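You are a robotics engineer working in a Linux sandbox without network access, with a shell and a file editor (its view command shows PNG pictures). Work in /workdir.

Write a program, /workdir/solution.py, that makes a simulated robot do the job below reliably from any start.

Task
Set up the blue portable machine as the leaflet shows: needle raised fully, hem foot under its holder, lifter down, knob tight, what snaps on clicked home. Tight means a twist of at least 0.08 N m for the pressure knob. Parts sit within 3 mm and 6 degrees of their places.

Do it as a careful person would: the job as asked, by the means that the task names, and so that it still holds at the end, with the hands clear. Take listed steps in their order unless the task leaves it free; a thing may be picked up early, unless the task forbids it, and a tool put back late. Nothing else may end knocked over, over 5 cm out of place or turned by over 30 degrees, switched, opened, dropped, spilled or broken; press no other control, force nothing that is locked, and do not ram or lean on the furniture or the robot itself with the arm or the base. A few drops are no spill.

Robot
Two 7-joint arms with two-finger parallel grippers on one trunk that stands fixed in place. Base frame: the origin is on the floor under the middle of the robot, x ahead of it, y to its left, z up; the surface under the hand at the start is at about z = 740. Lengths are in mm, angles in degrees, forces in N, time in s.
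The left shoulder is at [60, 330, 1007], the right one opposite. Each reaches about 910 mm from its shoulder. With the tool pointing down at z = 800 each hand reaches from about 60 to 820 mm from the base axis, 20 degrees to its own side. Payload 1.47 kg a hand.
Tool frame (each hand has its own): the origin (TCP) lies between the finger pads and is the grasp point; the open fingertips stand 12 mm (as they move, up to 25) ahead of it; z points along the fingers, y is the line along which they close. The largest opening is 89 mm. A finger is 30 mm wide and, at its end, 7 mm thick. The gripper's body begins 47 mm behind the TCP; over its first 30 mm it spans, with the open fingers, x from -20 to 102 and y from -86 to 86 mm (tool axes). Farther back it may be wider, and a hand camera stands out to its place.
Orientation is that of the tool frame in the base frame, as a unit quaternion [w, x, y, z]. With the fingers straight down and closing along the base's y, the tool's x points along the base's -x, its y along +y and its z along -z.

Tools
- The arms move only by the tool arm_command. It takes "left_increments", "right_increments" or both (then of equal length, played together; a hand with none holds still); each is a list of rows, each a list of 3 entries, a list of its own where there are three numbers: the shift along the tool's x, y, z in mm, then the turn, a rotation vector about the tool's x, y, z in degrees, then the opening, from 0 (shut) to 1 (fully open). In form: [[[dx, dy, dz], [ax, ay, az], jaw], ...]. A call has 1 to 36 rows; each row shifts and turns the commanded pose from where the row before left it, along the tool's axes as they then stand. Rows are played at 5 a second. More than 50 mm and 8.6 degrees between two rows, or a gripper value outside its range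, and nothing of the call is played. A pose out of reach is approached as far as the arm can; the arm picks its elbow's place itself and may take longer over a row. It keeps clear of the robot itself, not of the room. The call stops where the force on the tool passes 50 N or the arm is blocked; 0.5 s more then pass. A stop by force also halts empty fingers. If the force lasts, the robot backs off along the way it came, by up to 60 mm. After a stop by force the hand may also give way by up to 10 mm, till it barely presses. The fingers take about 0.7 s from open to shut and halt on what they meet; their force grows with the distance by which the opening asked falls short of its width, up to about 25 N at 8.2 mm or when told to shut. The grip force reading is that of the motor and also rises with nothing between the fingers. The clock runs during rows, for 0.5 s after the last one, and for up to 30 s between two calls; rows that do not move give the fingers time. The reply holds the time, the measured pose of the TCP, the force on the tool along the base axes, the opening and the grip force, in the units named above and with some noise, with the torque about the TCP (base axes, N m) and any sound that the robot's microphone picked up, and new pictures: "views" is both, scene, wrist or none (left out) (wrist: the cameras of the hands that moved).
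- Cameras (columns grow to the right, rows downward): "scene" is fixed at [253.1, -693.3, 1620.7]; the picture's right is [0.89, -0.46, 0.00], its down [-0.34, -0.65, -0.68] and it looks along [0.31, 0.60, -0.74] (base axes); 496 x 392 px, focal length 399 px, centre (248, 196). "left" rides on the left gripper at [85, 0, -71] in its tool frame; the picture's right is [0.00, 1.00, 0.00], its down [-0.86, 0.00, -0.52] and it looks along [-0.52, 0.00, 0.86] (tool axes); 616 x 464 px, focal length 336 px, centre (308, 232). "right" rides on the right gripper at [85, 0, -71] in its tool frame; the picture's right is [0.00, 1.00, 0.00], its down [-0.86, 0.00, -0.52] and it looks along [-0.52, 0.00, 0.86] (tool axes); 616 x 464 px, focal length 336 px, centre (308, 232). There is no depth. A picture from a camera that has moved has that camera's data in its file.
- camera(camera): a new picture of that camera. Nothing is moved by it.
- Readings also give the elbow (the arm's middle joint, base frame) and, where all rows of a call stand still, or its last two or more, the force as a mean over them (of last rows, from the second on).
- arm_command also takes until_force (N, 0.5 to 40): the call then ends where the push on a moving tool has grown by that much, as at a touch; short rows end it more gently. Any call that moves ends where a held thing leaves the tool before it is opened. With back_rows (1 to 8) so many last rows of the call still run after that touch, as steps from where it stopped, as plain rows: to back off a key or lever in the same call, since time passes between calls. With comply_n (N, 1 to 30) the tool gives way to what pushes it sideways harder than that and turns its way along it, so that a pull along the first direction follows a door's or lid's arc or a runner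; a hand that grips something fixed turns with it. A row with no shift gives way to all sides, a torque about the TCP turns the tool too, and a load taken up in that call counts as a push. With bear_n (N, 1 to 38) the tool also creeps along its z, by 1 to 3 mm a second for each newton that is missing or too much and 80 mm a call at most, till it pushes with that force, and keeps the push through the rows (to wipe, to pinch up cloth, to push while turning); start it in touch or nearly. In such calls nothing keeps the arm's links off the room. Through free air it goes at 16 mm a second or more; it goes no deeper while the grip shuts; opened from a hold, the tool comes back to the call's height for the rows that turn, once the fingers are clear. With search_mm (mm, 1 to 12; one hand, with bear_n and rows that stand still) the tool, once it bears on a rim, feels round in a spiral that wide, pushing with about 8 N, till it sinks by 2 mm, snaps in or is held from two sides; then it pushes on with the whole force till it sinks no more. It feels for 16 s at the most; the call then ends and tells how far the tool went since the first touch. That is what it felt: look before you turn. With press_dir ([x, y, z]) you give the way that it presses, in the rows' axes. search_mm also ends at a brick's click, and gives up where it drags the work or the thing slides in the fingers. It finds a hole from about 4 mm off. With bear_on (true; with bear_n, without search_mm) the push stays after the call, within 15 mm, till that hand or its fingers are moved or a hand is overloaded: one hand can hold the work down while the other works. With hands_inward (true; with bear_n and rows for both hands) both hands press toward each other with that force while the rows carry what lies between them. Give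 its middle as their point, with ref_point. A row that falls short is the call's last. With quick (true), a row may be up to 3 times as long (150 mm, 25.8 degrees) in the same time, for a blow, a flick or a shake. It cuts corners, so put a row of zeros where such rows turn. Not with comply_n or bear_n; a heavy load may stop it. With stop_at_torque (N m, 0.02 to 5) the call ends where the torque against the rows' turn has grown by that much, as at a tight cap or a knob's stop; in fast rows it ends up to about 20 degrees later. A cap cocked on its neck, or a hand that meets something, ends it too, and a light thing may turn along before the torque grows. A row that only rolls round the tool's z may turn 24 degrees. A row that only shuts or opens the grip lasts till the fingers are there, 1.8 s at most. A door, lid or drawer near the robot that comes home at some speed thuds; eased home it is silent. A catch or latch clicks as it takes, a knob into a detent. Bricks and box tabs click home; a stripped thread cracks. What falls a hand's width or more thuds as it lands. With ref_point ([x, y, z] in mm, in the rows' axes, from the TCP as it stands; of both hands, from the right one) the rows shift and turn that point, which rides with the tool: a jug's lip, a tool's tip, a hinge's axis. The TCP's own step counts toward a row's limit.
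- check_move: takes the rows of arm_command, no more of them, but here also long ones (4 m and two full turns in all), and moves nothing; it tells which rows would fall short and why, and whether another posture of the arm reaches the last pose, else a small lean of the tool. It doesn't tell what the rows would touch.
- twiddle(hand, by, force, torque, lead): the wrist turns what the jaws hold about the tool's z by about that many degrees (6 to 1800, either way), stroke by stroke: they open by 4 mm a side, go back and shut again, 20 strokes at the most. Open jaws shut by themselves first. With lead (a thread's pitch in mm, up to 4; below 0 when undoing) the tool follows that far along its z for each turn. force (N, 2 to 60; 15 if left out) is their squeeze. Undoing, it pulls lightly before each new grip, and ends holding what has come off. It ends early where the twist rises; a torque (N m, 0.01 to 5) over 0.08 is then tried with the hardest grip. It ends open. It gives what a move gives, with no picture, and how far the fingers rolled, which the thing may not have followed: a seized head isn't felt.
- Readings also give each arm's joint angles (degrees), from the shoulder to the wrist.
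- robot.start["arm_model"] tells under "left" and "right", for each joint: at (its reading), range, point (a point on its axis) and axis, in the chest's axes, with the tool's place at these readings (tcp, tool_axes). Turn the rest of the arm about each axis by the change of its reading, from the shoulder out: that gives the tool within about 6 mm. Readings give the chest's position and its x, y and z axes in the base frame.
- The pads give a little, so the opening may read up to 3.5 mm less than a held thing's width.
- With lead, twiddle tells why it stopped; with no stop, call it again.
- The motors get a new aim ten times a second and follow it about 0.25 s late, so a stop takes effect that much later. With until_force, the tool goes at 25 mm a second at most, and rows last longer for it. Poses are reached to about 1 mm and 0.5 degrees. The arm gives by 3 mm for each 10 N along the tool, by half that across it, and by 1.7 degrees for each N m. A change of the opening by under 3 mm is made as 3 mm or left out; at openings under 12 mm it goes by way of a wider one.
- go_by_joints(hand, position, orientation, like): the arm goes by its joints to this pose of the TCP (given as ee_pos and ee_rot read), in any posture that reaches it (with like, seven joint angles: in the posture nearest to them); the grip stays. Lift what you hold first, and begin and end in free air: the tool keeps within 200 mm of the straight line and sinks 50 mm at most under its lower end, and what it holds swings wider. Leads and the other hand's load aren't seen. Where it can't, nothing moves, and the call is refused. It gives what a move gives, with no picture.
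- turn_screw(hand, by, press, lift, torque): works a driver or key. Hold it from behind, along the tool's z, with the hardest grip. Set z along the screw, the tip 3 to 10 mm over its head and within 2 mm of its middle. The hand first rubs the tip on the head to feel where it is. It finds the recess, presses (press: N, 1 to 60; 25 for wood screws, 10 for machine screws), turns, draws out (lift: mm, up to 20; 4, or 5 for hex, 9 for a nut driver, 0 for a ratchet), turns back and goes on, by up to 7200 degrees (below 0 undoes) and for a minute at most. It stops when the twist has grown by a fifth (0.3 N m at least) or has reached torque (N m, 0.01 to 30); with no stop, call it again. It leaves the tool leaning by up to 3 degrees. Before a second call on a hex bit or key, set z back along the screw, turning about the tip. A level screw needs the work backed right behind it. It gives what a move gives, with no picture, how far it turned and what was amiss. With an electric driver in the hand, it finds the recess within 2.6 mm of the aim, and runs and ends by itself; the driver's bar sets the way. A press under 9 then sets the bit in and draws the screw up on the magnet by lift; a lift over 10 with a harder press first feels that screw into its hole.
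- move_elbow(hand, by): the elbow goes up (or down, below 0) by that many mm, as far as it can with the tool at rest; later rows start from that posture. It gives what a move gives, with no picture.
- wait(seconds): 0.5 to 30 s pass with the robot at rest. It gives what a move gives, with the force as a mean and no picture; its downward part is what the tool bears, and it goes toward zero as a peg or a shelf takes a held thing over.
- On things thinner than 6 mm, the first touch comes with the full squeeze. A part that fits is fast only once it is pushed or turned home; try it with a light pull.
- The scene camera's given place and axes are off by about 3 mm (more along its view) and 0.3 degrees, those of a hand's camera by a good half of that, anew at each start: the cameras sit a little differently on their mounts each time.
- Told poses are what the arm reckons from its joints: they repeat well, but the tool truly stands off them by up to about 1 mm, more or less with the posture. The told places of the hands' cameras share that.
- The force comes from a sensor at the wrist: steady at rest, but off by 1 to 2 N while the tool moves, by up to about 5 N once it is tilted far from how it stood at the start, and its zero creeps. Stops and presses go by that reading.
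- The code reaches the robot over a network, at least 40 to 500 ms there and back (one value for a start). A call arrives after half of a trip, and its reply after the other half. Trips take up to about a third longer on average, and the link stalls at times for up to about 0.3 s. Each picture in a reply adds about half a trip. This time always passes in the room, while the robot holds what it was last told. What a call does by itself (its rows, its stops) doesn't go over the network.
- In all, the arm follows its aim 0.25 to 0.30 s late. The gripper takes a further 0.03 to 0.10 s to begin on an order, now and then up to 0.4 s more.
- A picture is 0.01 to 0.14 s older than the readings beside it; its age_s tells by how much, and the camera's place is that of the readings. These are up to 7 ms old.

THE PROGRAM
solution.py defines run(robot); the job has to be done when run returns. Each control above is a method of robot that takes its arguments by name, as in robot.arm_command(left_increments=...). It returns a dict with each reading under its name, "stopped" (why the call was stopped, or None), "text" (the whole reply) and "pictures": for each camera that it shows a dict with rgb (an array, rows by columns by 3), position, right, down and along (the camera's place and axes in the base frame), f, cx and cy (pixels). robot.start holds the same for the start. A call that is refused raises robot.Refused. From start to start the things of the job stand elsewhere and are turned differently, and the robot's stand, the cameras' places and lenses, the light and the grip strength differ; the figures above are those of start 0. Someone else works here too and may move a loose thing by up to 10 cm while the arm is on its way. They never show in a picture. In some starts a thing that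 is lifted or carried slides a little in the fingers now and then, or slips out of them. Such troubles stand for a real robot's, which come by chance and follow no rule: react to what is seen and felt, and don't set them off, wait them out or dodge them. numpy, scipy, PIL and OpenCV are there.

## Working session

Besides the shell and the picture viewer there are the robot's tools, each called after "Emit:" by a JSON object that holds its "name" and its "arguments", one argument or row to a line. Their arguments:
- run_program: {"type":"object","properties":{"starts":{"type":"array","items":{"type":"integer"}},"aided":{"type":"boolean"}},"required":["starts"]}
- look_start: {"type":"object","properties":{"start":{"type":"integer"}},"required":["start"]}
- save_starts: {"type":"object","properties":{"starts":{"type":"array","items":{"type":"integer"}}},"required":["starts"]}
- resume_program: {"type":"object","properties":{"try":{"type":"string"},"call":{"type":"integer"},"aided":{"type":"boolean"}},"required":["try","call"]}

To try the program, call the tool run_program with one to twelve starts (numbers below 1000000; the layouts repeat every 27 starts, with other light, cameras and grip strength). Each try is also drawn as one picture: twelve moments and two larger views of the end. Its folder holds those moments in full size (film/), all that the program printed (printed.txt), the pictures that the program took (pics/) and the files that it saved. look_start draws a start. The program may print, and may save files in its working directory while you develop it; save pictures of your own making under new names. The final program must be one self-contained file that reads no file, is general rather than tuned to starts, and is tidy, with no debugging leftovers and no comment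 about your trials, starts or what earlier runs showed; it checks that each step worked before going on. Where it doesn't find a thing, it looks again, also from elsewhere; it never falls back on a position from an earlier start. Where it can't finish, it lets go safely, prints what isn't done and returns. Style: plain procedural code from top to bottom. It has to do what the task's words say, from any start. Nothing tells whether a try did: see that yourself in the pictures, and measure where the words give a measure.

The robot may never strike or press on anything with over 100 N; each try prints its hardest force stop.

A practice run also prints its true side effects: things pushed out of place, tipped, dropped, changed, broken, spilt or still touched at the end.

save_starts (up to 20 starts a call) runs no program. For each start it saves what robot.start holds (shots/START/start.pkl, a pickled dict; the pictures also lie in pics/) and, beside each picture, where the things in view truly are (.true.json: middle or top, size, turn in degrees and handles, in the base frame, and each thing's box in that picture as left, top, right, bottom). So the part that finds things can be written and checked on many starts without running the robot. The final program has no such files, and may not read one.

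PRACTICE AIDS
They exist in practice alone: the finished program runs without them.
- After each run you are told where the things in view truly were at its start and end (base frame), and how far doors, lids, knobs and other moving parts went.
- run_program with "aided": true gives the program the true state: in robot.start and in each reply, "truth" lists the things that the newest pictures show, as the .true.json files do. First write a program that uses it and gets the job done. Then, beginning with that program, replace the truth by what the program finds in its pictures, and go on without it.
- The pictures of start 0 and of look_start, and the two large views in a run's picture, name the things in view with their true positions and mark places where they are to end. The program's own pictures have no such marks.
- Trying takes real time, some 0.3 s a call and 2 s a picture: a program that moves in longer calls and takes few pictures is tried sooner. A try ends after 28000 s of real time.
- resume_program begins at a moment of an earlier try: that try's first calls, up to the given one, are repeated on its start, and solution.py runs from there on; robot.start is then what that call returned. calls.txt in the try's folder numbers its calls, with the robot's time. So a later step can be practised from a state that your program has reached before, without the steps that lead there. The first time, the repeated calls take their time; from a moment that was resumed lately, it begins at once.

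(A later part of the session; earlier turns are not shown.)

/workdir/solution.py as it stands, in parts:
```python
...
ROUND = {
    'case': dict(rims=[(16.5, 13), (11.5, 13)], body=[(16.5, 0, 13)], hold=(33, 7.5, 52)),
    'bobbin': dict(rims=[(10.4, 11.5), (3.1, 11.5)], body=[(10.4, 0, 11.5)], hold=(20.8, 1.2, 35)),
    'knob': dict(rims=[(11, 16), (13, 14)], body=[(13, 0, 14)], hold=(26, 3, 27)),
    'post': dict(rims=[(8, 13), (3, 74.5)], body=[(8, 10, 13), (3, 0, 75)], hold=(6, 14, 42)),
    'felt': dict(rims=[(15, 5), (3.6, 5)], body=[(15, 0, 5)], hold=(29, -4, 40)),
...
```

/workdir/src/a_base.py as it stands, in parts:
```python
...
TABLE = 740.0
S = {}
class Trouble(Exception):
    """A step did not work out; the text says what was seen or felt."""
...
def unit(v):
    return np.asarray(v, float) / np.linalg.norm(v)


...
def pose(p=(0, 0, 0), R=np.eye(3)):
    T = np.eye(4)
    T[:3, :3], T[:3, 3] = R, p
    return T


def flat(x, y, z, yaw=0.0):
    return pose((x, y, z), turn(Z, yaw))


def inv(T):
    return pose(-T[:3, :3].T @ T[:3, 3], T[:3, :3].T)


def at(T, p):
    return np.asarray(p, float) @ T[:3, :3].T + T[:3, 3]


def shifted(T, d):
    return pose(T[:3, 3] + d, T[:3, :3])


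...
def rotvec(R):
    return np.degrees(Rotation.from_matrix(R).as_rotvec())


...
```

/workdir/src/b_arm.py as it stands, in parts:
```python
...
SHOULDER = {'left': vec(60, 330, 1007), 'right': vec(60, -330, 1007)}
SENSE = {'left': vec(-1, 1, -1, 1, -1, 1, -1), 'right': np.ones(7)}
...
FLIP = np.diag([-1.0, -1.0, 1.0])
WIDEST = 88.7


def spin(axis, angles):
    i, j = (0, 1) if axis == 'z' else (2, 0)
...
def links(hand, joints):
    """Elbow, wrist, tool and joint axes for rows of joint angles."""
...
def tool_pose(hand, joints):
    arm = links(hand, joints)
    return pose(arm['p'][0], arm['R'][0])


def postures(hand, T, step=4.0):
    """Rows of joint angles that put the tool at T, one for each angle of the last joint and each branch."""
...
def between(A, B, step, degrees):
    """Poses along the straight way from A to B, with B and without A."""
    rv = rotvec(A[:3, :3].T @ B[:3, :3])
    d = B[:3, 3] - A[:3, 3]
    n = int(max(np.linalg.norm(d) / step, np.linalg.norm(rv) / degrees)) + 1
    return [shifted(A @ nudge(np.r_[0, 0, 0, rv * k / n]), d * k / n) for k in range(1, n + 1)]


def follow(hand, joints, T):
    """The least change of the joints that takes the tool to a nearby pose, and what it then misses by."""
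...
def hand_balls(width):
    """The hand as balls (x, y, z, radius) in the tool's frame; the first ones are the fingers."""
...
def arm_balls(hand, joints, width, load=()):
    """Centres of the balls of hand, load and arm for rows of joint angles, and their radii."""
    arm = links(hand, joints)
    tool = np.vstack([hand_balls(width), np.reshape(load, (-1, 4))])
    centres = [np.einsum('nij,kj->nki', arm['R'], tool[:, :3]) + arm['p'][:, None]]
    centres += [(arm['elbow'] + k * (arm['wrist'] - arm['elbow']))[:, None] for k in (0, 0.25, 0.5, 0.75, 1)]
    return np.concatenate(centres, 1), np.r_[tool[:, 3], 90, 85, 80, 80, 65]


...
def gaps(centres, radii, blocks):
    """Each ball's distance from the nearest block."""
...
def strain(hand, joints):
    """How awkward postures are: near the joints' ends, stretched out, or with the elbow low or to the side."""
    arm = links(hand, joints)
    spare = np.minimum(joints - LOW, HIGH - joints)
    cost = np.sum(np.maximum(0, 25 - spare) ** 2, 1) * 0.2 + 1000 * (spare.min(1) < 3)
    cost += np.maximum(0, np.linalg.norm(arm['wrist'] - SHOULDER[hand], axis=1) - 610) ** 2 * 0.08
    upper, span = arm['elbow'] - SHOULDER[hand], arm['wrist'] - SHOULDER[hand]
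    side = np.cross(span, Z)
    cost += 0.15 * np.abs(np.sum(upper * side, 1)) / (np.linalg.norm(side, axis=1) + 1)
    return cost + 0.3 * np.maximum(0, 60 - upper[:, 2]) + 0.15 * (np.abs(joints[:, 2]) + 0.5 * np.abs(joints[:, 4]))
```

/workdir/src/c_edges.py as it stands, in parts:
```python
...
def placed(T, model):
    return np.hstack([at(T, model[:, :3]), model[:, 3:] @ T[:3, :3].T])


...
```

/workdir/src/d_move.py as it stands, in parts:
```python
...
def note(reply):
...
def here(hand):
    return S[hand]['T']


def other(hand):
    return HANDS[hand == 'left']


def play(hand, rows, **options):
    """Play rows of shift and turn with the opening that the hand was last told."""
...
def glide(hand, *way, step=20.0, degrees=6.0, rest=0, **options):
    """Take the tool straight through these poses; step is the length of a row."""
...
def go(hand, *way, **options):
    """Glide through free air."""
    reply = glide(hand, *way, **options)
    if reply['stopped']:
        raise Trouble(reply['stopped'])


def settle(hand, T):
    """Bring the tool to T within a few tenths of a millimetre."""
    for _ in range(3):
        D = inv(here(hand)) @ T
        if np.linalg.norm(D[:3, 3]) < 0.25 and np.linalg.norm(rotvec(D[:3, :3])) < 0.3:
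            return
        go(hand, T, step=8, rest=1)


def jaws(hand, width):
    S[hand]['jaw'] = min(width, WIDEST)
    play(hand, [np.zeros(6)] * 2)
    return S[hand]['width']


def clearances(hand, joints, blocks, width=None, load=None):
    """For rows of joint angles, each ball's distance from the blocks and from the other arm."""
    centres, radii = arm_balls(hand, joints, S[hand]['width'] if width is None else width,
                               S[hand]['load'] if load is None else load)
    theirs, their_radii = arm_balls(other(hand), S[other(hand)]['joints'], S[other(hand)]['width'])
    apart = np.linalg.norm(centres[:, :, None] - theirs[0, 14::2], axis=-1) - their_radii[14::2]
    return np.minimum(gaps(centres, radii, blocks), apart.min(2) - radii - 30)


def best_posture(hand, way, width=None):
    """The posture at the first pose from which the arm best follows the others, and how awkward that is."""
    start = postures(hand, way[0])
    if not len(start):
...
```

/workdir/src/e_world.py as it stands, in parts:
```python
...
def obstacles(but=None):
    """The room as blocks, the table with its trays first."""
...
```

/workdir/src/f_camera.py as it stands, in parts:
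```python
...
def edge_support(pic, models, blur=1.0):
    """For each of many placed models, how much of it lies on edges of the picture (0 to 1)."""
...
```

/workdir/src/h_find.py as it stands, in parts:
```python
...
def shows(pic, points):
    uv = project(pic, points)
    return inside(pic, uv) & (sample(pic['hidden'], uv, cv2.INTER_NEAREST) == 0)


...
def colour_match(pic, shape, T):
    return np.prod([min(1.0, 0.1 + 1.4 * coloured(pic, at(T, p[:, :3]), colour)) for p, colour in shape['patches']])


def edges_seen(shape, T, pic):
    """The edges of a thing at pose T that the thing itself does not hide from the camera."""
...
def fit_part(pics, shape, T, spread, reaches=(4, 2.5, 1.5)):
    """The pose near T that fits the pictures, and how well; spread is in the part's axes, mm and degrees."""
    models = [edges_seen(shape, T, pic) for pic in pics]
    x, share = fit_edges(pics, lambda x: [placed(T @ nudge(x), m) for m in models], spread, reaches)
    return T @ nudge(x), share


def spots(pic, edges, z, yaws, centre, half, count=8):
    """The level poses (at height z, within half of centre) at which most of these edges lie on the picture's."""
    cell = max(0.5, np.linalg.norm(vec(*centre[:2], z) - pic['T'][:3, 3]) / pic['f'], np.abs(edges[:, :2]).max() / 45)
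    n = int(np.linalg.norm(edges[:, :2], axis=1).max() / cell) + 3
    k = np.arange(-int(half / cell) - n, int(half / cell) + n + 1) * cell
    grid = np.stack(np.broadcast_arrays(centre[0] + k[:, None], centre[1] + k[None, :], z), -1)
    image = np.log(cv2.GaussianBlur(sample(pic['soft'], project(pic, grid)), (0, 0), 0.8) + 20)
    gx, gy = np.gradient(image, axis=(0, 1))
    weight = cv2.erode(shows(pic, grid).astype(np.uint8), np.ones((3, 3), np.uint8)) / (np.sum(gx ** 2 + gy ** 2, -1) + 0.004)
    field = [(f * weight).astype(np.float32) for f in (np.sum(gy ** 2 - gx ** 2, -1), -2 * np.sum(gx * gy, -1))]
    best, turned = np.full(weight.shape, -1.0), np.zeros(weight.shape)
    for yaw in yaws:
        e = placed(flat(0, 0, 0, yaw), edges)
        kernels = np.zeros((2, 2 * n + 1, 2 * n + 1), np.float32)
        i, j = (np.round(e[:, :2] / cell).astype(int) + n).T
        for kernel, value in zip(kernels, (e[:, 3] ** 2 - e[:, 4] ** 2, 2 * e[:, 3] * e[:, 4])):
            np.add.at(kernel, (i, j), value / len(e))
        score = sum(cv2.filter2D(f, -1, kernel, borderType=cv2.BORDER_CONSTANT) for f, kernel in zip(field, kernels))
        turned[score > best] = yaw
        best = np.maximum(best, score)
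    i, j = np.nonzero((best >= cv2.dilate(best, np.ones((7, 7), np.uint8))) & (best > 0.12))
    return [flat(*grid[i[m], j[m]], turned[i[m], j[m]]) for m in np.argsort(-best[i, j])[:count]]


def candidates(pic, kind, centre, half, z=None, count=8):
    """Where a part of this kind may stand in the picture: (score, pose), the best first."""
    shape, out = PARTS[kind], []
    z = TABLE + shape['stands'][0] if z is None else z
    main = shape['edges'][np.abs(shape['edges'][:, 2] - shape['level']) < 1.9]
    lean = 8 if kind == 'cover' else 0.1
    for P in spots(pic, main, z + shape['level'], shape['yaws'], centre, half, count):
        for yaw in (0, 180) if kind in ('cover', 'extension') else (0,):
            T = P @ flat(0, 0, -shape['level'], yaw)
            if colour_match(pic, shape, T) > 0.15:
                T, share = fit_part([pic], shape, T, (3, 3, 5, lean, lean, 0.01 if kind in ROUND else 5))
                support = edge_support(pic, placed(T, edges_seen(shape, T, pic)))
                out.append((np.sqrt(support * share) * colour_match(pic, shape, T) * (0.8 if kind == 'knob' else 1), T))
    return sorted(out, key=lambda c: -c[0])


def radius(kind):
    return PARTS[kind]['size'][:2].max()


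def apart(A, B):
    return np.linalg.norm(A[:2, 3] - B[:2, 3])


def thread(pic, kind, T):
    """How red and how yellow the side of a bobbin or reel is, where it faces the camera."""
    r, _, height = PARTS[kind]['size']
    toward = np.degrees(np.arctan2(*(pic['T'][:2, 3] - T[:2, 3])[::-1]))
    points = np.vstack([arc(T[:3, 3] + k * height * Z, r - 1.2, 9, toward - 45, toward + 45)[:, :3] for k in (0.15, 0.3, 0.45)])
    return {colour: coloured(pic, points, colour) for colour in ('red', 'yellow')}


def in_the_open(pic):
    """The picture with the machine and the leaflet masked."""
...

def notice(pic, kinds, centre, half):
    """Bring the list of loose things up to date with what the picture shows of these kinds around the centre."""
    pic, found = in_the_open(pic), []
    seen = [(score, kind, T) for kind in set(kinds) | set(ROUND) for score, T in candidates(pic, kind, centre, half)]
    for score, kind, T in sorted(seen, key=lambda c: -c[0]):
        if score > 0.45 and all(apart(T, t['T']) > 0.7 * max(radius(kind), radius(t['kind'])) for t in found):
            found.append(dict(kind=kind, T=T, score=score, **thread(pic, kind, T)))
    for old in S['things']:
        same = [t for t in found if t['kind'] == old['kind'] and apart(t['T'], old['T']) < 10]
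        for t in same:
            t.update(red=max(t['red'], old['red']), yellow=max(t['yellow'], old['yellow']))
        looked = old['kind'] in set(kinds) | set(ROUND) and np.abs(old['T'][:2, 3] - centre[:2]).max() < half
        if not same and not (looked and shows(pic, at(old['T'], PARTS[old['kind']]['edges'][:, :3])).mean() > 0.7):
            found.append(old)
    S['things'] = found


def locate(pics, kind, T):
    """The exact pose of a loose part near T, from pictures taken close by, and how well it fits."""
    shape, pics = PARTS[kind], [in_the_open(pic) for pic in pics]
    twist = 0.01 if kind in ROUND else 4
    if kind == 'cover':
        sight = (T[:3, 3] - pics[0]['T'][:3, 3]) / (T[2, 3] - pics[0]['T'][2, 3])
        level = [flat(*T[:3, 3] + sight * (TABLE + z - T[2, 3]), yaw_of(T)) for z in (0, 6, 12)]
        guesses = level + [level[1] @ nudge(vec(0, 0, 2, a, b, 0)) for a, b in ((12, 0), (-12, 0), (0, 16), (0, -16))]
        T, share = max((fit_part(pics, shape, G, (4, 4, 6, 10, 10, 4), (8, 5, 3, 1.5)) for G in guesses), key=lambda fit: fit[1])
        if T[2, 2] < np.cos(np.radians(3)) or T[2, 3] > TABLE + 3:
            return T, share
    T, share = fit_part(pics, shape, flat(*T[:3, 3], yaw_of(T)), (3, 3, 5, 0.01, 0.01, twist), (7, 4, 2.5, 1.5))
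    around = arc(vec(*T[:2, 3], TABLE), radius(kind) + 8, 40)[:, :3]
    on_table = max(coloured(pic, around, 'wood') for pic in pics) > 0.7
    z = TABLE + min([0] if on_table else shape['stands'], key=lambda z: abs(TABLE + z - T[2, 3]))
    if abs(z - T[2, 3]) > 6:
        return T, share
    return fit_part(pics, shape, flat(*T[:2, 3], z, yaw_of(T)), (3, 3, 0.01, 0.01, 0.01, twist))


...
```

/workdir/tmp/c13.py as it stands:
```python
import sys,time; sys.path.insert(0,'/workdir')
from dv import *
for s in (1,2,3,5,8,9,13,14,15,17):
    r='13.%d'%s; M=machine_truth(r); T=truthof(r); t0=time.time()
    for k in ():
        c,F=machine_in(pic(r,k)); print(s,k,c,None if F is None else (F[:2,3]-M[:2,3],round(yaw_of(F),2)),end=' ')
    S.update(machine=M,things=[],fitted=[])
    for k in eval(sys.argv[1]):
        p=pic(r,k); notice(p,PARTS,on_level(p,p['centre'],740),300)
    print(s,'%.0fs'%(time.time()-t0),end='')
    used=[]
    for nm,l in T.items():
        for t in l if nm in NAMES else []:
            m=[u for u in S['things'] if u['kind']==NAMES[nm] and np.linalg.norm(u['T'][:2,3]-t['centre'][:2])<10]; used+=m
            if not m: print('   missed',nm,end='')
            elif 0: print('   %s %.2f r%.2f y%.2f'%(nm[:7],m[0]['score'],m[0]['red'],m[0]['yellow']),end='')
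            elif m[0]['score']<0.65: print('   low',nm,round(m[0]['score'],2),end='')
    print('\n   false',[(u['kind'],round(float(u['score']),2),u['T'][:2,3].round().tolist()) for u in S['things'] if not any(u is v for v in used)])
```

View /workdir/tmp/m.png

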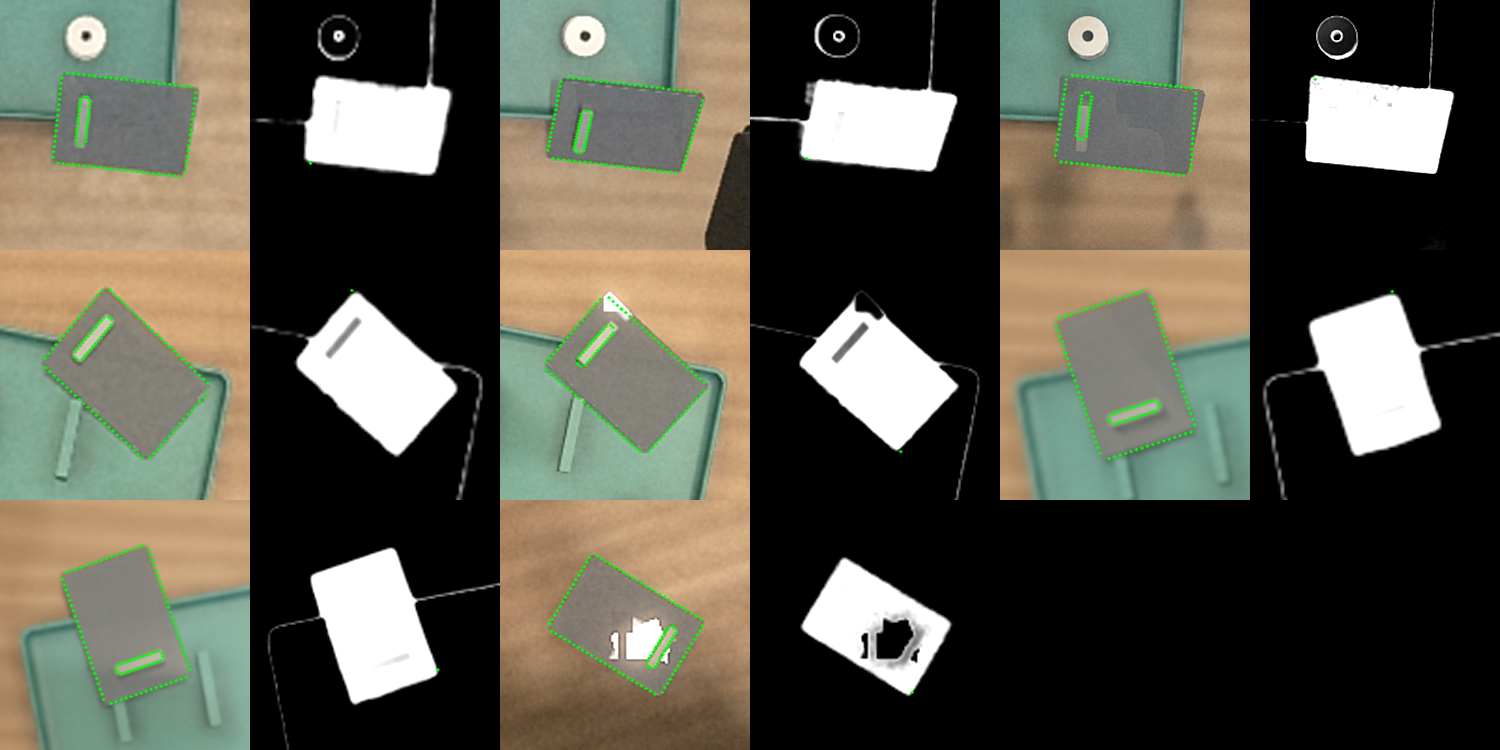

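```bash
cd /workdir; python3 - <<'E'
s=open('/workdir/src/h_find.py').read()
s=s.replace("def spots(pic, edges, z, yaws, centre, half, count=8):","def spots(pic, edges, z, yaws, centre, half):").replace("np.argsort(-best[i, j])[:count]]","np.argsort(-best[i, j])[:80]]")
a=s.index('def candidates');b=s.index('def radius')
s=s[:a]+'''def flips(kind):
    return (0, 180) if kind in ('cover', 'extension') else (0,)


def candidates(pic, kind, centre, half):
    """Where a part of this kind may stand in the picture, as pairs of score and pose."""
    shape, out = PARTS[kind], []
    main = shape['edges'][np.abs(shape['edges'][:, 2] - shape['level']) < 1.9]
    lean = 8 if kind == 'cover' else 0.1
    places = spots(pic, main, TABLE + shape['stands'][0] + shape['level'], shape['yaws'], centre, half)
    places = [P @ flat(0, 0, -shape['level'], yaw) for P in places for yaw in flips(kind)]
    for T in [T for T in places if colour_match(pic, shape, T) > 0.2][:8]:
        T, share = fit_part([pic], shape, T, (3, 3, 5, lean, lean, 0.01 if kind in ROUND else 5), (5, 3, 2, 1.5))
        support = edge_support(pic, placed(T, edges_seen(shape, T, pic)))
        out.append((np.sqrt(support * share) * colour_match(pic, shape, T) * (0.8 if kind == 'knob' else 1), T))
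    return out


'''+s[b:]
a=s.index('def notice');b=s.index('def locate')
s=s[:a]+'''def notice(pic, kinds, centre, half):
    """Bring the list of loose things up to date with the round ones and these kinds around the centre; gives those seen."""
    pic, kinds, found, kept = in_the_open(pic), sorted({*kinds, *ROUND}), [], []
    seen = [(score, kind, T) for kind in kinds for score, T in candidates(pic, kind, centre, half)]
    for score, kind, T in sorted(seen, key=lambda c: -c[0]):
        if score > 0.42 and all(apart(T, t['T']) > 0.7 * max(radius(kind), radius(t['kind'])) for t in found):
            found.append(dict(kind=kind, T=T, score=score, **thread(pic, kind, T)))
    for old in S['things']:
        same = [t for t in found if t['kind'] == old['kind'] and apart(t['T'], old['T']) < 12]
        for t in same:
            t.update(red=max(t['red'], old['red']), yellow=max(t['yellow'], old['yellow']))
        near = np.linalg.norm(old['T'][:3, 3] - pic['T'][:3, 3]) < 260 and np.abs(old['T'][:2, 3] - centre[:2]).max() < half
        gone = near and old['kind'] in kinds and shows(pic, at(old['T'], PARTS[old['kind']]['edges'][:, :3])).mean() > 0.8
        if not same and not gone:
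            kept.append(old)
    S['things'] = found + kept
    return found


'''+s[b:]
s=s.replace('''        T, share = max((fit_part(pics, shape, G, (4, 4, 6, 10, 10, 4), (8, 5, 3, 1.5)) for G in guesses), key=lambda fit: fit[1])
''','''        fits = [fit_part(pics, shape, G @ flat(0, 0, 0, yaw), (4, 4, 6, 10, 10, 4), (8, 5, 3, 1.5)) for G in guesses for yaw in (0, 180)]
        T, share = max(fits, key=lambda fit: fit[1])
''')
open('/workdir/src/h_find.py','w').write(s)

s=open('/workdir/src/d_move.py').read()
a=s.index('def settle');b=s.index('def jaws')
s=s[:a]+'''def settle(hand, T):
    """Bring the tool to T within a few tenths of a millimetre."""
    for _ in range(2):
        D = inv(here(hand)) @ T
        if np.linalg.norm(D[:3, 3]) < 0.3 and np.linalg.norm(rotvec(D[:3, :3])) < 0.3:
            return
        go(hand, T, step=8, rest=1)


def feel(hand, T, force, step=3.0):
    """Glide to T or until something is touched; tells whether it was."""
    stopped = glide(hand, T, step=step, degrees=3, until_force=force)['stopped']
    if stopped and 'force on the tool' not in stopped:
        raise Trouble(stopped)
    return bool(stopped)


def bear(hand, direction, force, rows=6, **options):
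    """Push along a direction with this force."""
    return play(hand, [np.zeros(6)] * rows, bear_n=force, press_dir=(direction @ here(hand)[:3, :3]).tolist(), **options)


def lift(hand, by, step=12.0):
    go(hand, shifted(here(hand), by * Z), step=step)


'''+s[b:]
a=s.index('def clearances')
s=s[:a]+'''# ---------------------------------------------------------------- planning

def load_balls(hand):
    """What the hand holds, as balls in the tool's frame."""
    held = S[hand]['held']
    if not held:
        return []
    x, y, z = PARTS[held['kind']]['size']
    r = min(x, y, max(z / 2, 7))
    spread = [np.linspace(r - half, half - r, int(half / r + 0.9)) if half > r else [0] for half in (x, y, z / 2)]
    centres = at(inv(held['G']), [(a, b, c + z / 2) for a in spread[0] for b in spread[1] for c in spread[2]])
    return np.c_[centres, np.full(len(centres), r * 1.15)]


def clearances(hand, joints, blocks, width, load=()):
    """For rows of joint angles, the arm's balls and each one's distance from the blocks and from the other arm."""
    centres, radii = arm_balls(hand, joints, width, load)
    theirs, their_radii = arm_balls(other(hand), S[other(hand)]['joints'], S[other(hand)]['width'])
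    away = np.linalg.norm(centres[:, :, None] - theirs[0, FINGERS::2], axis=-1) - their_radii[FINGERS::2]
    return centres, np.minimum(gaps(centres, radii, blocks), away.min(2) - radii - 30)


def hand_room(way, width, blocks, fingers):
    """The least distance of the hand from the blocks at these poses; with fingers, of those too, leaving out the table."""
    balls = hand_balls(width)
    centres = np.array([at(T, balls[:, :3]) for T in way])
    room = gaps(centres[:, FINGERS:], balls[FINGERS:, 3], blocks).min()
    return min(room, 3 + gaps(centres[:, :FINGERS], balls[:FINGERS, 3], blocks[1:]).min()) if fingers else room


def best_posture(hand, way, blocks):
    """The posture at the first pose from which the arm best follows the others, and how awkward that is."""
    start = postures(hand, way[0])
    if not len(start):
        return None, np.inf
    cost = strain(hand, start) + 0.04 * np.abs(start - S[hand]['joints']).sum(1)
    cost += 3 * np.maximum(0, 10 - clearances(hand, start, blocks, 0)[1][:, -ARM:].min(1))
    keep = np.argsort(cost)[:90:2]
    start, joints, cost, worst = start[keep], start[keep], cost[keep], 0
    for T in [way[0]] + [P for A, B in zip(way, way[1:]) for P in between(A, B, 50, 20)]:
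        joints, miss = follow(hand, joints, T)
        gap = clearances(hand, joints, blocks, 0)[1][:, -ARM:].min(1)
        worst = np.maximum(worst, strain(hand, joints) + NEVER * ((miss > 1.5) | (gap < 0)) + 1.5 * np.maximum(0, 35 - gap))
    k = np.argmin(0.5 * cost + worst)
    return start[k], (0.5 * cost + worst)[k]


def choose(options, blocks, fingers=True):
    """The best of the options (each a dict with hand, way, width and cost) with its posture, or None if none will do."""
    for option in options:
        room = hand_room(option['way'], option['width'], blocks, fingers)
        option['cost'] += 5 * max(0, 15 - room) + NEVER * (room < 2) + NEVER * any(
            hand == option['hand'] and np.abs(T - option['way'][0]).max() < 8 and np.abs(T - option['way'][0])[:3, :3].max() < 0.1
            for hand, T in S['refused'])
    best = None
    for option in sorted(options, key=lambda option: option['cost']):
        if option['cost'] > (best['cost'] - 15 if best else NEVER):
            break
        joints, cost = best_posture(option['hand'], option['way'], blocks)
        if cost + option['cost'] < (best['cost'] if best else NEVER):
            best = dict(option, joints=joints, cost=cost + option['cost'])
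    return best


def stepping_stones(hand, joints):
    """Postures above and behind this one."""
    T, out = tool_pose(hand, joints), []
    inward = unit((SHOULDER[hand] - T[:3, 3]) * (1, 1, 0))
    for up, back in ((40, 0), (40, 90), (90, 0), (150, 60), (260, 60), (1120 - T[2, 3], 0), (1130 - T[2, 3], 170)):
        q = joints[None]
        for P in between(T, shifted(T, up * Z + back * inward), 40, 15):
            q, miss = follow(hand, q, P)
        if miss[0] < 2:
            out.append(q[0])
    return out


def find_route(hand, goal, barred):
    """Postures that lead to the goal with the arm clear all the way, without the barred legs."""
    blocks, width, load, now = obstacles(), S[hand]['width'], load_balls(hand), S[hand]['joints']
    ends, room = clearances(hand, np.array([now, goal]), blocks, width, load)

    def clear(a, b):
        if any(min(np.abs(np.r_[a, b] - leg).max(), np.abs(np.r_[b, a] - leg).max()) < 3 for leg in barred):
            return False
        joints = np.linspace(a, b, int(np.abs(b - a).max() / 2) + 3)
        p = links(hand, joints)['p']
        if np.linalg.norm(p - np.linspace(p[0], p[-1], len(p)), axis=1).max() > 160 or p[:, 2].min() < min(p[0, 2], p[-1, 2]) - 30:
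            return False
        centres, gap = clearances(hand, joints, blocks, width, load)
        need = np.min([room[k] - 3 + 0.08 * np.linalg.norm(centres - ends[k], axis=-1) for k in (0, 1)], 0)
        return bool(np.all(gap > np.minimum(need, 25)))

    if clear(now, goal):
        return [goal]
    rng, home = np.random.default_rng(len(barred)), S[hand]['home']
    trees = [[now]], [[goal]]
    hints = [stepping_stones(hand, q) + [home] for q in (now, goal)]
    for n in range(2000):
        near, far = trees[n % 2], trees[1 - n % 2]
        base = near[rng.integers(len(near))][-1]
        q = base + rng.normal(size=7) * rng.choice([2, 6, 20]) + rng.uniform(0, 0.3) ** 2 * 3 * (home - base)
        q = hints[n % 2].pop(0) if hints[n % 2] else q
        path = min(near, key=lambda path: np.linalg.norm(path[-1] - q))
        if strain(hand, q[None])[0] < NEVER and clear(path[-1], q):
            near.append(path + [q])
            for rest in sorted(far, key=lambda path: np.linalg.norm(path[-1] - q))[:2]:
                if clear(q, rest[-1]):
                    stones, route = (near[-1] + rest[::-1])[::1 - 2 * (n % 2)], []
                    while len(stones) > 1:
                        stones = stones[next(k for k in range(len(stones) - 1, 0, -1) if k == 1 or clear(stones[0], stones[k])):]
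                        route.append(stones[0])
                    return route
    raise Trouble('no clear way for the %s arm' % hand)


def travel(hand, goal):
    """Go by the joints to a posture; tells whether the robot would."""
    barred = []
    while len(barred) < 3:
        for joints in find_route(hand, goal, barred):
            T = tool_pose(hand, joints)
            x, y, z, w = Rotation.from_matrix(T[:3, :3]).as_quat()
            try:
                reply = note(S['robot'].go_by_joints(hand=hand, position=T[:3, 3].tolist(), orientation=[w, x, y, z], like=joints.tolist()))
            except S['robot'].Refused:
                barred.append(np.r_[S[hand]['joints'], joints])
                break
            if reply['stopped']:
                raise Trouble(reply['stopped'])
        else:
            return True
    S['refused'].append((hand, tool_pose(hand, goal)))
    return False


def park(hand):
    if np.abs(S[hand]['joints'] - S[hand]['home']).max() > 8 and not travel(hand, S[hand]['home']):
        raise Trouble('the %s arm does not get back to its rest' % hand)


def begin_at(options, what, fingers=True, but=None):
    """Go to the first pose of the best option that the robot will go to, and give that option."""
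    for _ in range(6):
        plan = choose([dict(option) for option in options], obstacles(but), fingers)
        if plan is None:
            break
        park(other(plan['hand']))
        if travel(plan['hand'], plan['joints']):
            return plan
    raise Trouble('no arm reaches ' + what)
'''
open('/workdir/src/d_move.py','w').write(s)

s=open('/workdir/src/b_arm.py').read()
s=s.replace("WIDEST = 88.7\n","WIDEST = 88.7\nFINGERS, ARM = 14, 10\nNEVER = 1000\n")
s=s.replace('''    centres += [(arm['elbow'] + k * (arm['wrist'] - arm['elbow']))[:, None] for k in (0, 0.25, 0.5, 0.75, 1)]
    return np.concatenate(centres, 1), np.r_[tool[:, 3], 90, 85, 80, 80, 65]
''','''    forearm = arm['axes'][:, 4] * SENSE[hand][4]
    centres += [(arm['wrist'] - k * forearm)[:, None] for k in (0, 50, 100, 160, 220, 290)] + [arm['elbow'][:, None]]
    return np.concatenate(centres, 1), np.r_[tool[:, 3], 58, 60, 60, 58, 60, 70, 85]
''')
s=s.replace("tool = np.vstack([hand_balls(width), np.reshape(load, (-1, 4))])","tool = np.vstack([np.reshape(load, (-1, 4)), hand_balls(width)])")
s=s.replace('''* 0.2 + 1000 * (spare.min(1) < 3)
    cost += np.maximum(0, np.linalg.norm(arm['wrist'] - SHOULDER[hand], axis=1) - 610) ** 2 * 0.08
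    upper, span = arm['elbow'] - SHOULDER[hand], arm['wrist'] - SHOULDER[hand]
''','''* 0.2 + NEVER * (spare.min(1) < 3)
    upper, span = arm['elbow'] - SHOULDER[hand], arm['wrist'] - SHOULDER[hand]
    length = np.linalg.norm(span, axis=1)
    cost += 0.08 * np.maximum(0, length - 610) ** 2 + 0.02 * np.maximum(0, 300 - length) ** 2 + NEVER * (length > 646)
''').replace("near the joints' ends, stretched out, or","near the joints' ends, stretched out, folded up, or")
open('/workdir/src/b_arm.py','w').write(s)
E
python3 tmp/c13.py "(0,1,2)" | grep -v 'false \[\]'; grep -h "efused" -r runs/013_start15/printed.txt | cut -c1-600; grep -rh "leav\|left the" runs/*/printed.txt | head -3 | cut -c1-400; grep -rho "heard: .*" runs/*/printed.txt | cut -c1-80| sort | uniq -c; grep -rho "stopped in row.*" runs/*/printed.txt | sed 's/[0-9]\+/N/g' | cut -c1-250 | sort | uniq -c
```

```text
1 9s
   false [('extension', 0.56, [764.0, 216.0]), ('extension', 0.42, [459.0, 28.0])]
2 8s
3 9s   low spool felt 0.63   missed hook cover
   false [('knob', 0.65, [522.0, 346.0])]
5 9s   low rolled hem foot 0.59   missed spool post
   false [('extension', 0.49, [856.0, 74.0]), ('bobbin', 0.42, [756.0, 449.0])]
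8 9s   low rolled hem foot 0.44   low pressure knob 0.65
9 9s   missed spool felt   low pressure knob 0.64
   false [('felt', 0.49, [530.0, -284.0])]
13 10s   low spool felt 0.58   low hook cover 0.53
14 11s   low pressure knob 0.62   missed spool post   missed spool post
15 10s   low spool post 0.53   low spool post 0.61
17 10s   low hook cover 0.45   missed spool post   low spool post 0.62
Refused: it found no way there; nothing moved
      1 heard: pop
      1 heard: snap
      4 stopped in row N (left hand): the arm was blocked (forearm on something outside); the commanded pose is now the measured one t N.N
      4 stopped in row N (left hand): the arm was blocked (upper arm on something outside); the commanded pose is now the measured one t N.N
      6 stopped in row N (left hand): the force on the tool changed by as much as was asked; the commanded pose now lies on the row's line, as far along as the tool got
      1 stopped in row N (left hand): the force on the tool passed its limit at N N (the readings are from after the stop); the commanded pose is now the measured one t N.N
      1 stopped in row N (left hand): the torque grew by the amount asked; the commanded pose is now the measured one
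      4 stopped in row N (right hand): the force on the tool changed by as much as was asked; the commanded pose now lies on the row's line, as far along as the tool got
```

```bash
cd /workdir; ls; ls src; wc -l src/*; cat build.py
```

```text
aik.py
aik_body.py
build.py
calib.py
dev.py
dv.py
e1.py
e2.py
e3.py
fing.py
fitl.py
g4.py
geo.py
kin.py
lay.py
lib0.py
mm.py
mont.py
mont2.py
pics
pl.py
runs
shots
solution.py
src
start0
t1.py
tmp
x1.py
x2.py
x3.py
xlib.py
a_base.py
b_arm.py
c_edges.py
d_move.py
e_world.py
f_camera.py
g_parts.py
h_find.py
   77 src/a_base.py
  141 src/b_arm.py
  101 src/c_edges.py
  234 src/d_move.py
   36 src/e_world.py
   71 src/f_camera.py
   62 src/g_parts.py
  175 src/h_find.py
  897 total
import glob,sys
src=''.join(open(f).read() for f in sorted(glob.glob('/workdir/src/[a-y]_*.py')))
for f in sys.argv[1:]: src+=open(f).read()
open('/workdir/solution.py','w').write(src)
compile(src,'s','exec')
```

```bash
cd /workdir; cat src/a_base.py src/b_arm.py
```

```text
import numpy as np
import cv2
from scipy.optimize import least_squares
from scipy.spatial.transform import Rotation

X, Y, Z = np.eye(3)
HANDS = ('left', 'right')
TABLE = 740.0
S = {}


class Trouble(Exception):
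    """A step did not work out; the text says what was seen or felt."""


# ---------------------------------------------------------------- poses

def vec(*v):
    return np.array(v, float)


def unit(v):
    return np.asarray(v, float) / np.linalg.norm(v)


def turn(axis, deg):
    return Rotation.from_rotvec(unit(axis) * np.radians(deg)).as_matrix()


def pose(p=(0, 0, 0), R=np.eye(3)):
    T = np.eye(4)
    T[:3, :3], T[:3, 3] = R, p
    return T


def flat(x, y, z, yaw=0.0):
    return pose((x, y, z), turn(Z, yaw))


def inv(T):
    return pose(-T[:3, :3].T @ T[:3, 3], T[:3, :3].T)


def at(T, p):
    return np.asarray(p, float) @ T[:3, :3].T + T[:3, 3]


def shifted(T, d):
    return pose(T[:3, 3] + d, T[:3, :3])


def swung(T, point, axis, deg):
    R = turn(axis, deg)
    return pose(point - R @ point, R) @ T


def rotvec(R):
    return np.degrees(Rotation.from_matrix(R).as_rotvec())


def nudge(x):
    """A pose from a shift (mm) and a rotation vector (degrees)."""
    return pose(x[:3], Rotation.from_rotvec(np.radians(x[3:6])).as_matrix())


def yaw_of(T):
    return np.degrees(np.arctan2(T[1, 0], T[0, 0]))


def wrap(deg):
    return (deg + 180) % 360 - 180


def aim(heading, lean, roll=180):
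    """Tool axes: fingers leaning from straight down toward the heading; roll 180 has the camera on top."""
    return turn(Z, heading) @ turn(Y, -lean) @ np.diag([-1.0, 1.0, -1.0]) @ turn(Z, roll)


# ---------------------------------------------------------------- the arms' geometry

LOW = vec(-175, -116, -175, -3, -175, -95, -175)
HIGH = vec(175, 118, 175, 181, 175, 178, 175)
SHOULDER = {'left': vec(60, 330, 1007), 'right': vec(60, -330, 1007)}
SENSE = {'left': vec(-1, 1, -1, 1, -1, 1, -1), 'right': np.ones(7)}
UPPER, FORE, PALM = vec(52.5, 0, 293), vec(-77.5, 0, 342.5), vec(-76, 0, 246.8)
FLIP = np.diag([-1.0, -1.0, 1.0])
WIDEST = 88.7
FINGERS, ARM = 14, 10
NEVER = 1000


def spin(axis, angles):
    i, j = (0, 1) if axis == 'z' else (2, 0)
    R = np.zeros(np.shape(angles) + (3, 3)) + np.eye(3)
    R[..., i, i] = R[..., j, j] = np.cos(angles)
    R[..., j, i] = np.sin(angles)
    R[..., i, j] = -np.sin(angles)
    return R


def links(hand, joints):
    """Elbow, wrist, tool and joint axes for rows of joint angles."""
    a = np.radians(np.atleast_2d(joints) * SENSE[hand])
    R, axes, frames = np.eye(3), [], []
    for k, axis in enumerate('zyzyzyz'):
        R = R @ spin(axis, a[:, k])
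        frames.append(R)
        axes.append(R[:, :, 2 if axis == 'z' else 1] * SENSE[hand][k])
    elbow = SHOULDER[hand] + frames[2] @ UPPER
    wrist = elbow + frames[3] @ FORE
    tcp = wrist + frames[5] @ PALM
    pivots = [SHOULDER[hand] + 0 * tcp] * 3 + [elbow, wrist, wrist, tcp]
    return dict(elbow=elbow, wrist=wrist, p=tcp, R=R @ FLIP, axes=np.stack(axes, 1), pivots=np.stack(pivots, 1))


def tool_pose(hand, joints):
    arm = links(hand, joints)
    return pose(arm['p'][0], arm['R'][0])


def postures(hand, T, step=4.0):
    """Rows of joint angles that put the tool at T, one for each angle of the last joint and each branch."""
    last = np.arange(-170, 171, step)
    R6 = T[:3, :3] @ FLIP @ spin('z', -np.radians(last * SENSE[hand][6]))
    span = T[:3, 3] - R6 @ PALM - SHOULDER[hand]
    d = np.linalg.norm(span, axis=1, keepdims=True)
    u, la, lb = span / d, np.linalg.norm(UPPER), np.linalg.norm(FORE)
    out = []
    with np.errstate(invalid='ignore', divide='ignore'):
        a4 = np.arccos((d[:, 0] ** 2 - la ** 2 - lb ** 2) / (2 * la * lb))
        a4 += np.arctan2(UPPER[0], UPPER[2]) - np.arctan2(FORE[0], FORE[2])
        local = (spin('y', -a4) @ UPPER + FORE) / d
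        ux, uz = np.sum(u * R6[:, :, 0], 1), np.sum(u * R6[:, :, 2], 1)
        for bend in (1, -1):
            a6 = np.arctan2(-ux, uz) + bend * np.arccos(local[:, 2] / np.hypot(ux, uz))
            R5 = R6 @ spin('y', -a6)
            v = np.einsum('nij,ni->nj', R5, u) * np.sign(local[:, :1])
            a5 = -np.arctan2(v[:, 1], v[:, 0])
            R3 = R5 @ spin('z', -a5) @ spin('y', -a4)
            for s in (1, -1):
                a1, a3 = np.arctan2(s * R3[:, 1, 2], s * R3[:, 0, 2]), np.arctan2(s * R3[:, 2, 1], -s * R3[:, 2, 0])
                q = np.degrees(np.c_[a1, s * np.arccos(R3[:, 2, 2]), a3, a4, a5, a6]) * SENSE[hand][:6]
                out.append(np.c_[wrap(q), last])
        q = np.vstack(out)
        return q[np.all((q > LOW) & (q < HIGH), 1)]


def between(A, B, step, degrees):
    """Poses along the straight way from A to B, with B and without A."""
    rv = rotvec(A[:3, :3].T @ B[:3, :3])
    d = B[:3, 3] - A[:3, 3]
    n = int(max(np.linalg.norm(d) / step, np.linalg.norm(rv) / degrees)) + 1
    return [shifted(A @ nudge(np.r_[0, 0, 0, rv * k / n]), d * k / n) for k in range(1, n + 1)]


def follow(hand, joints, T):
    """The least change of the joints that takes the tool to a nearby pose, and what it then misses by."""
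    for _ in range(3):
        arm = links(hand, joints)
        miss = np.c_[T[:3, 3] - arm['p'], 200 * np.radians(rotvec(T[:3, :3] @ arm['R'].transpose(0, 2, 1)))]
        J = np.concatenate([np.cross(arm['axes'], arm['p'][:, None] - arm['pivots']), 200 * arm['axes']], 2)
        step = J @ np.linalg.solve(J.transpose(0, 2, 1) @ J + 4 * np.eye(6), miss[..., None])
        joints = joints + np.clip(np.degrees(step[..., 0]), -25, 25)
    return joints, np.linalg.norm(miss, axis=1)


def tip_depth(width):
    """How far the fingertips stand ahead of the tool's origin at this opening."""
    return np.sqrt(55.0 ** 2 - (width / 2 - 8.9) ** 2) - 30.0


def hand_balls(width):
    """The hand as balls (x, y, z, radius) in the tool's frame; the first ones are the fingers."""
    w, tip = width / 2, tip_depth(width)
    half = [(x, w + 4, tip - 4, 4) for x in (-11, 0, 11)]
    half += [(x, w + 6, tip - z, 6) for x in (-9, 9) for z in (14, 26)]
    half += [(x, w + 10, tip - 42, 11) for x in (-7, 7)]
    half += [(0, w + 26, tip - 56, 17), (0, w + 30, tip - 72, 17), (0, 28, -75, 29), (0, 18, -115, 39)]
    balls = [(x, s * y, z, r) for x, y, z, r in half for s in (1, -1)]
    balls += [(-42, y, z, 17) for y in (-18, 18) for z in (-93, -112)]
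    return np.array(balls + [(87, 0, -81, 24), (58, 0, -108, 18), (0, 0, -160, 44), (0, 0, -205, 48), (0, 0, -245, 52)])


def arm_balls(hand, joints, width, load=()):
    """Centres of the balls of hand, load and arm for rows of joint angles, and their radii."""
    arm = links(hand, joints)
    tool = np.vstack([np.reshape(load, (-1, 4)), hand_balls(width)])
    centres = [np.einsum('nij,kj->nki', arm['R'], tool[:, :3]) + arm['p'][:, None]]
    forearm = arm['axes'][:, 4] * SENSE[hand][4]
    centres += [(arm['wrist'] - k * forearm)[:, None] for k in (0, 50, 100, 160, 220, 290)] + [arm['elbow'][:, None]]
    return np.concatenate(centres, 1), np.r_[tool[:, 3], 58, 60, 60, 58, 60, 70, 85]


def block(T, x0, x1, y0, y1, z0, z1):
    return inv(T @ flat((x0 + x1) / 2, (y0 + y1) / 2, (z0 + z1) / 2)), vec(x1 - x0, y1 - y0, z1 - z0) / 2


def gaps(centres, radii, blocks):
    """Each ball's distance from the nearest block."""
    gap = np.full(centres.shape[:-1], 500.0)
    for back, half in blocks:
        d = np.abs(at(back, centres)) - half
        gap = np.minimum(gap, np.linalg.norm(np.maximum(d, 0), axis=-1) + np.minimum(d.max(-1), 0))
    return gap - radii


def strain(hand, joints):
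    """How awkward postures are: near the joints' ends, stretched out, folded up, or with the elbow low or to the side."""
    arm = links(hand, joints)
    spare = np.minimum(joints - LOW, HIGH - joints)
    cost = np.sum(np.maximum(0, 25 - spare) ** 2, 1) * 0.2 + NEVER * (spare.min(1) < 3)
    upper, span = arm['elbow'] - SHOULDER[hand], arm['wrist'] - SHOULDER[hand]
    length = np.linalg.norm(span, axis=1)
    cost += 0.08 * np.maximum(0, length - 610) ** 2 + 0.02 * np.maximum(0, 300 - length) ** 2 + NEVER * (length > 646)
    side = np.cross(span, Z)
    cost += 0.15 * np.abs(np.sum(upper * side, 1)) / (np.linalg.norm(side, axis=1) + 1)
    return cost + 0.3 * np.maximum(0, 60 - upper[:, 2]) + 0.15 * (np.abs(joints[:, 2]) + 0.5 * np.abs(joints[:, 4]))
```

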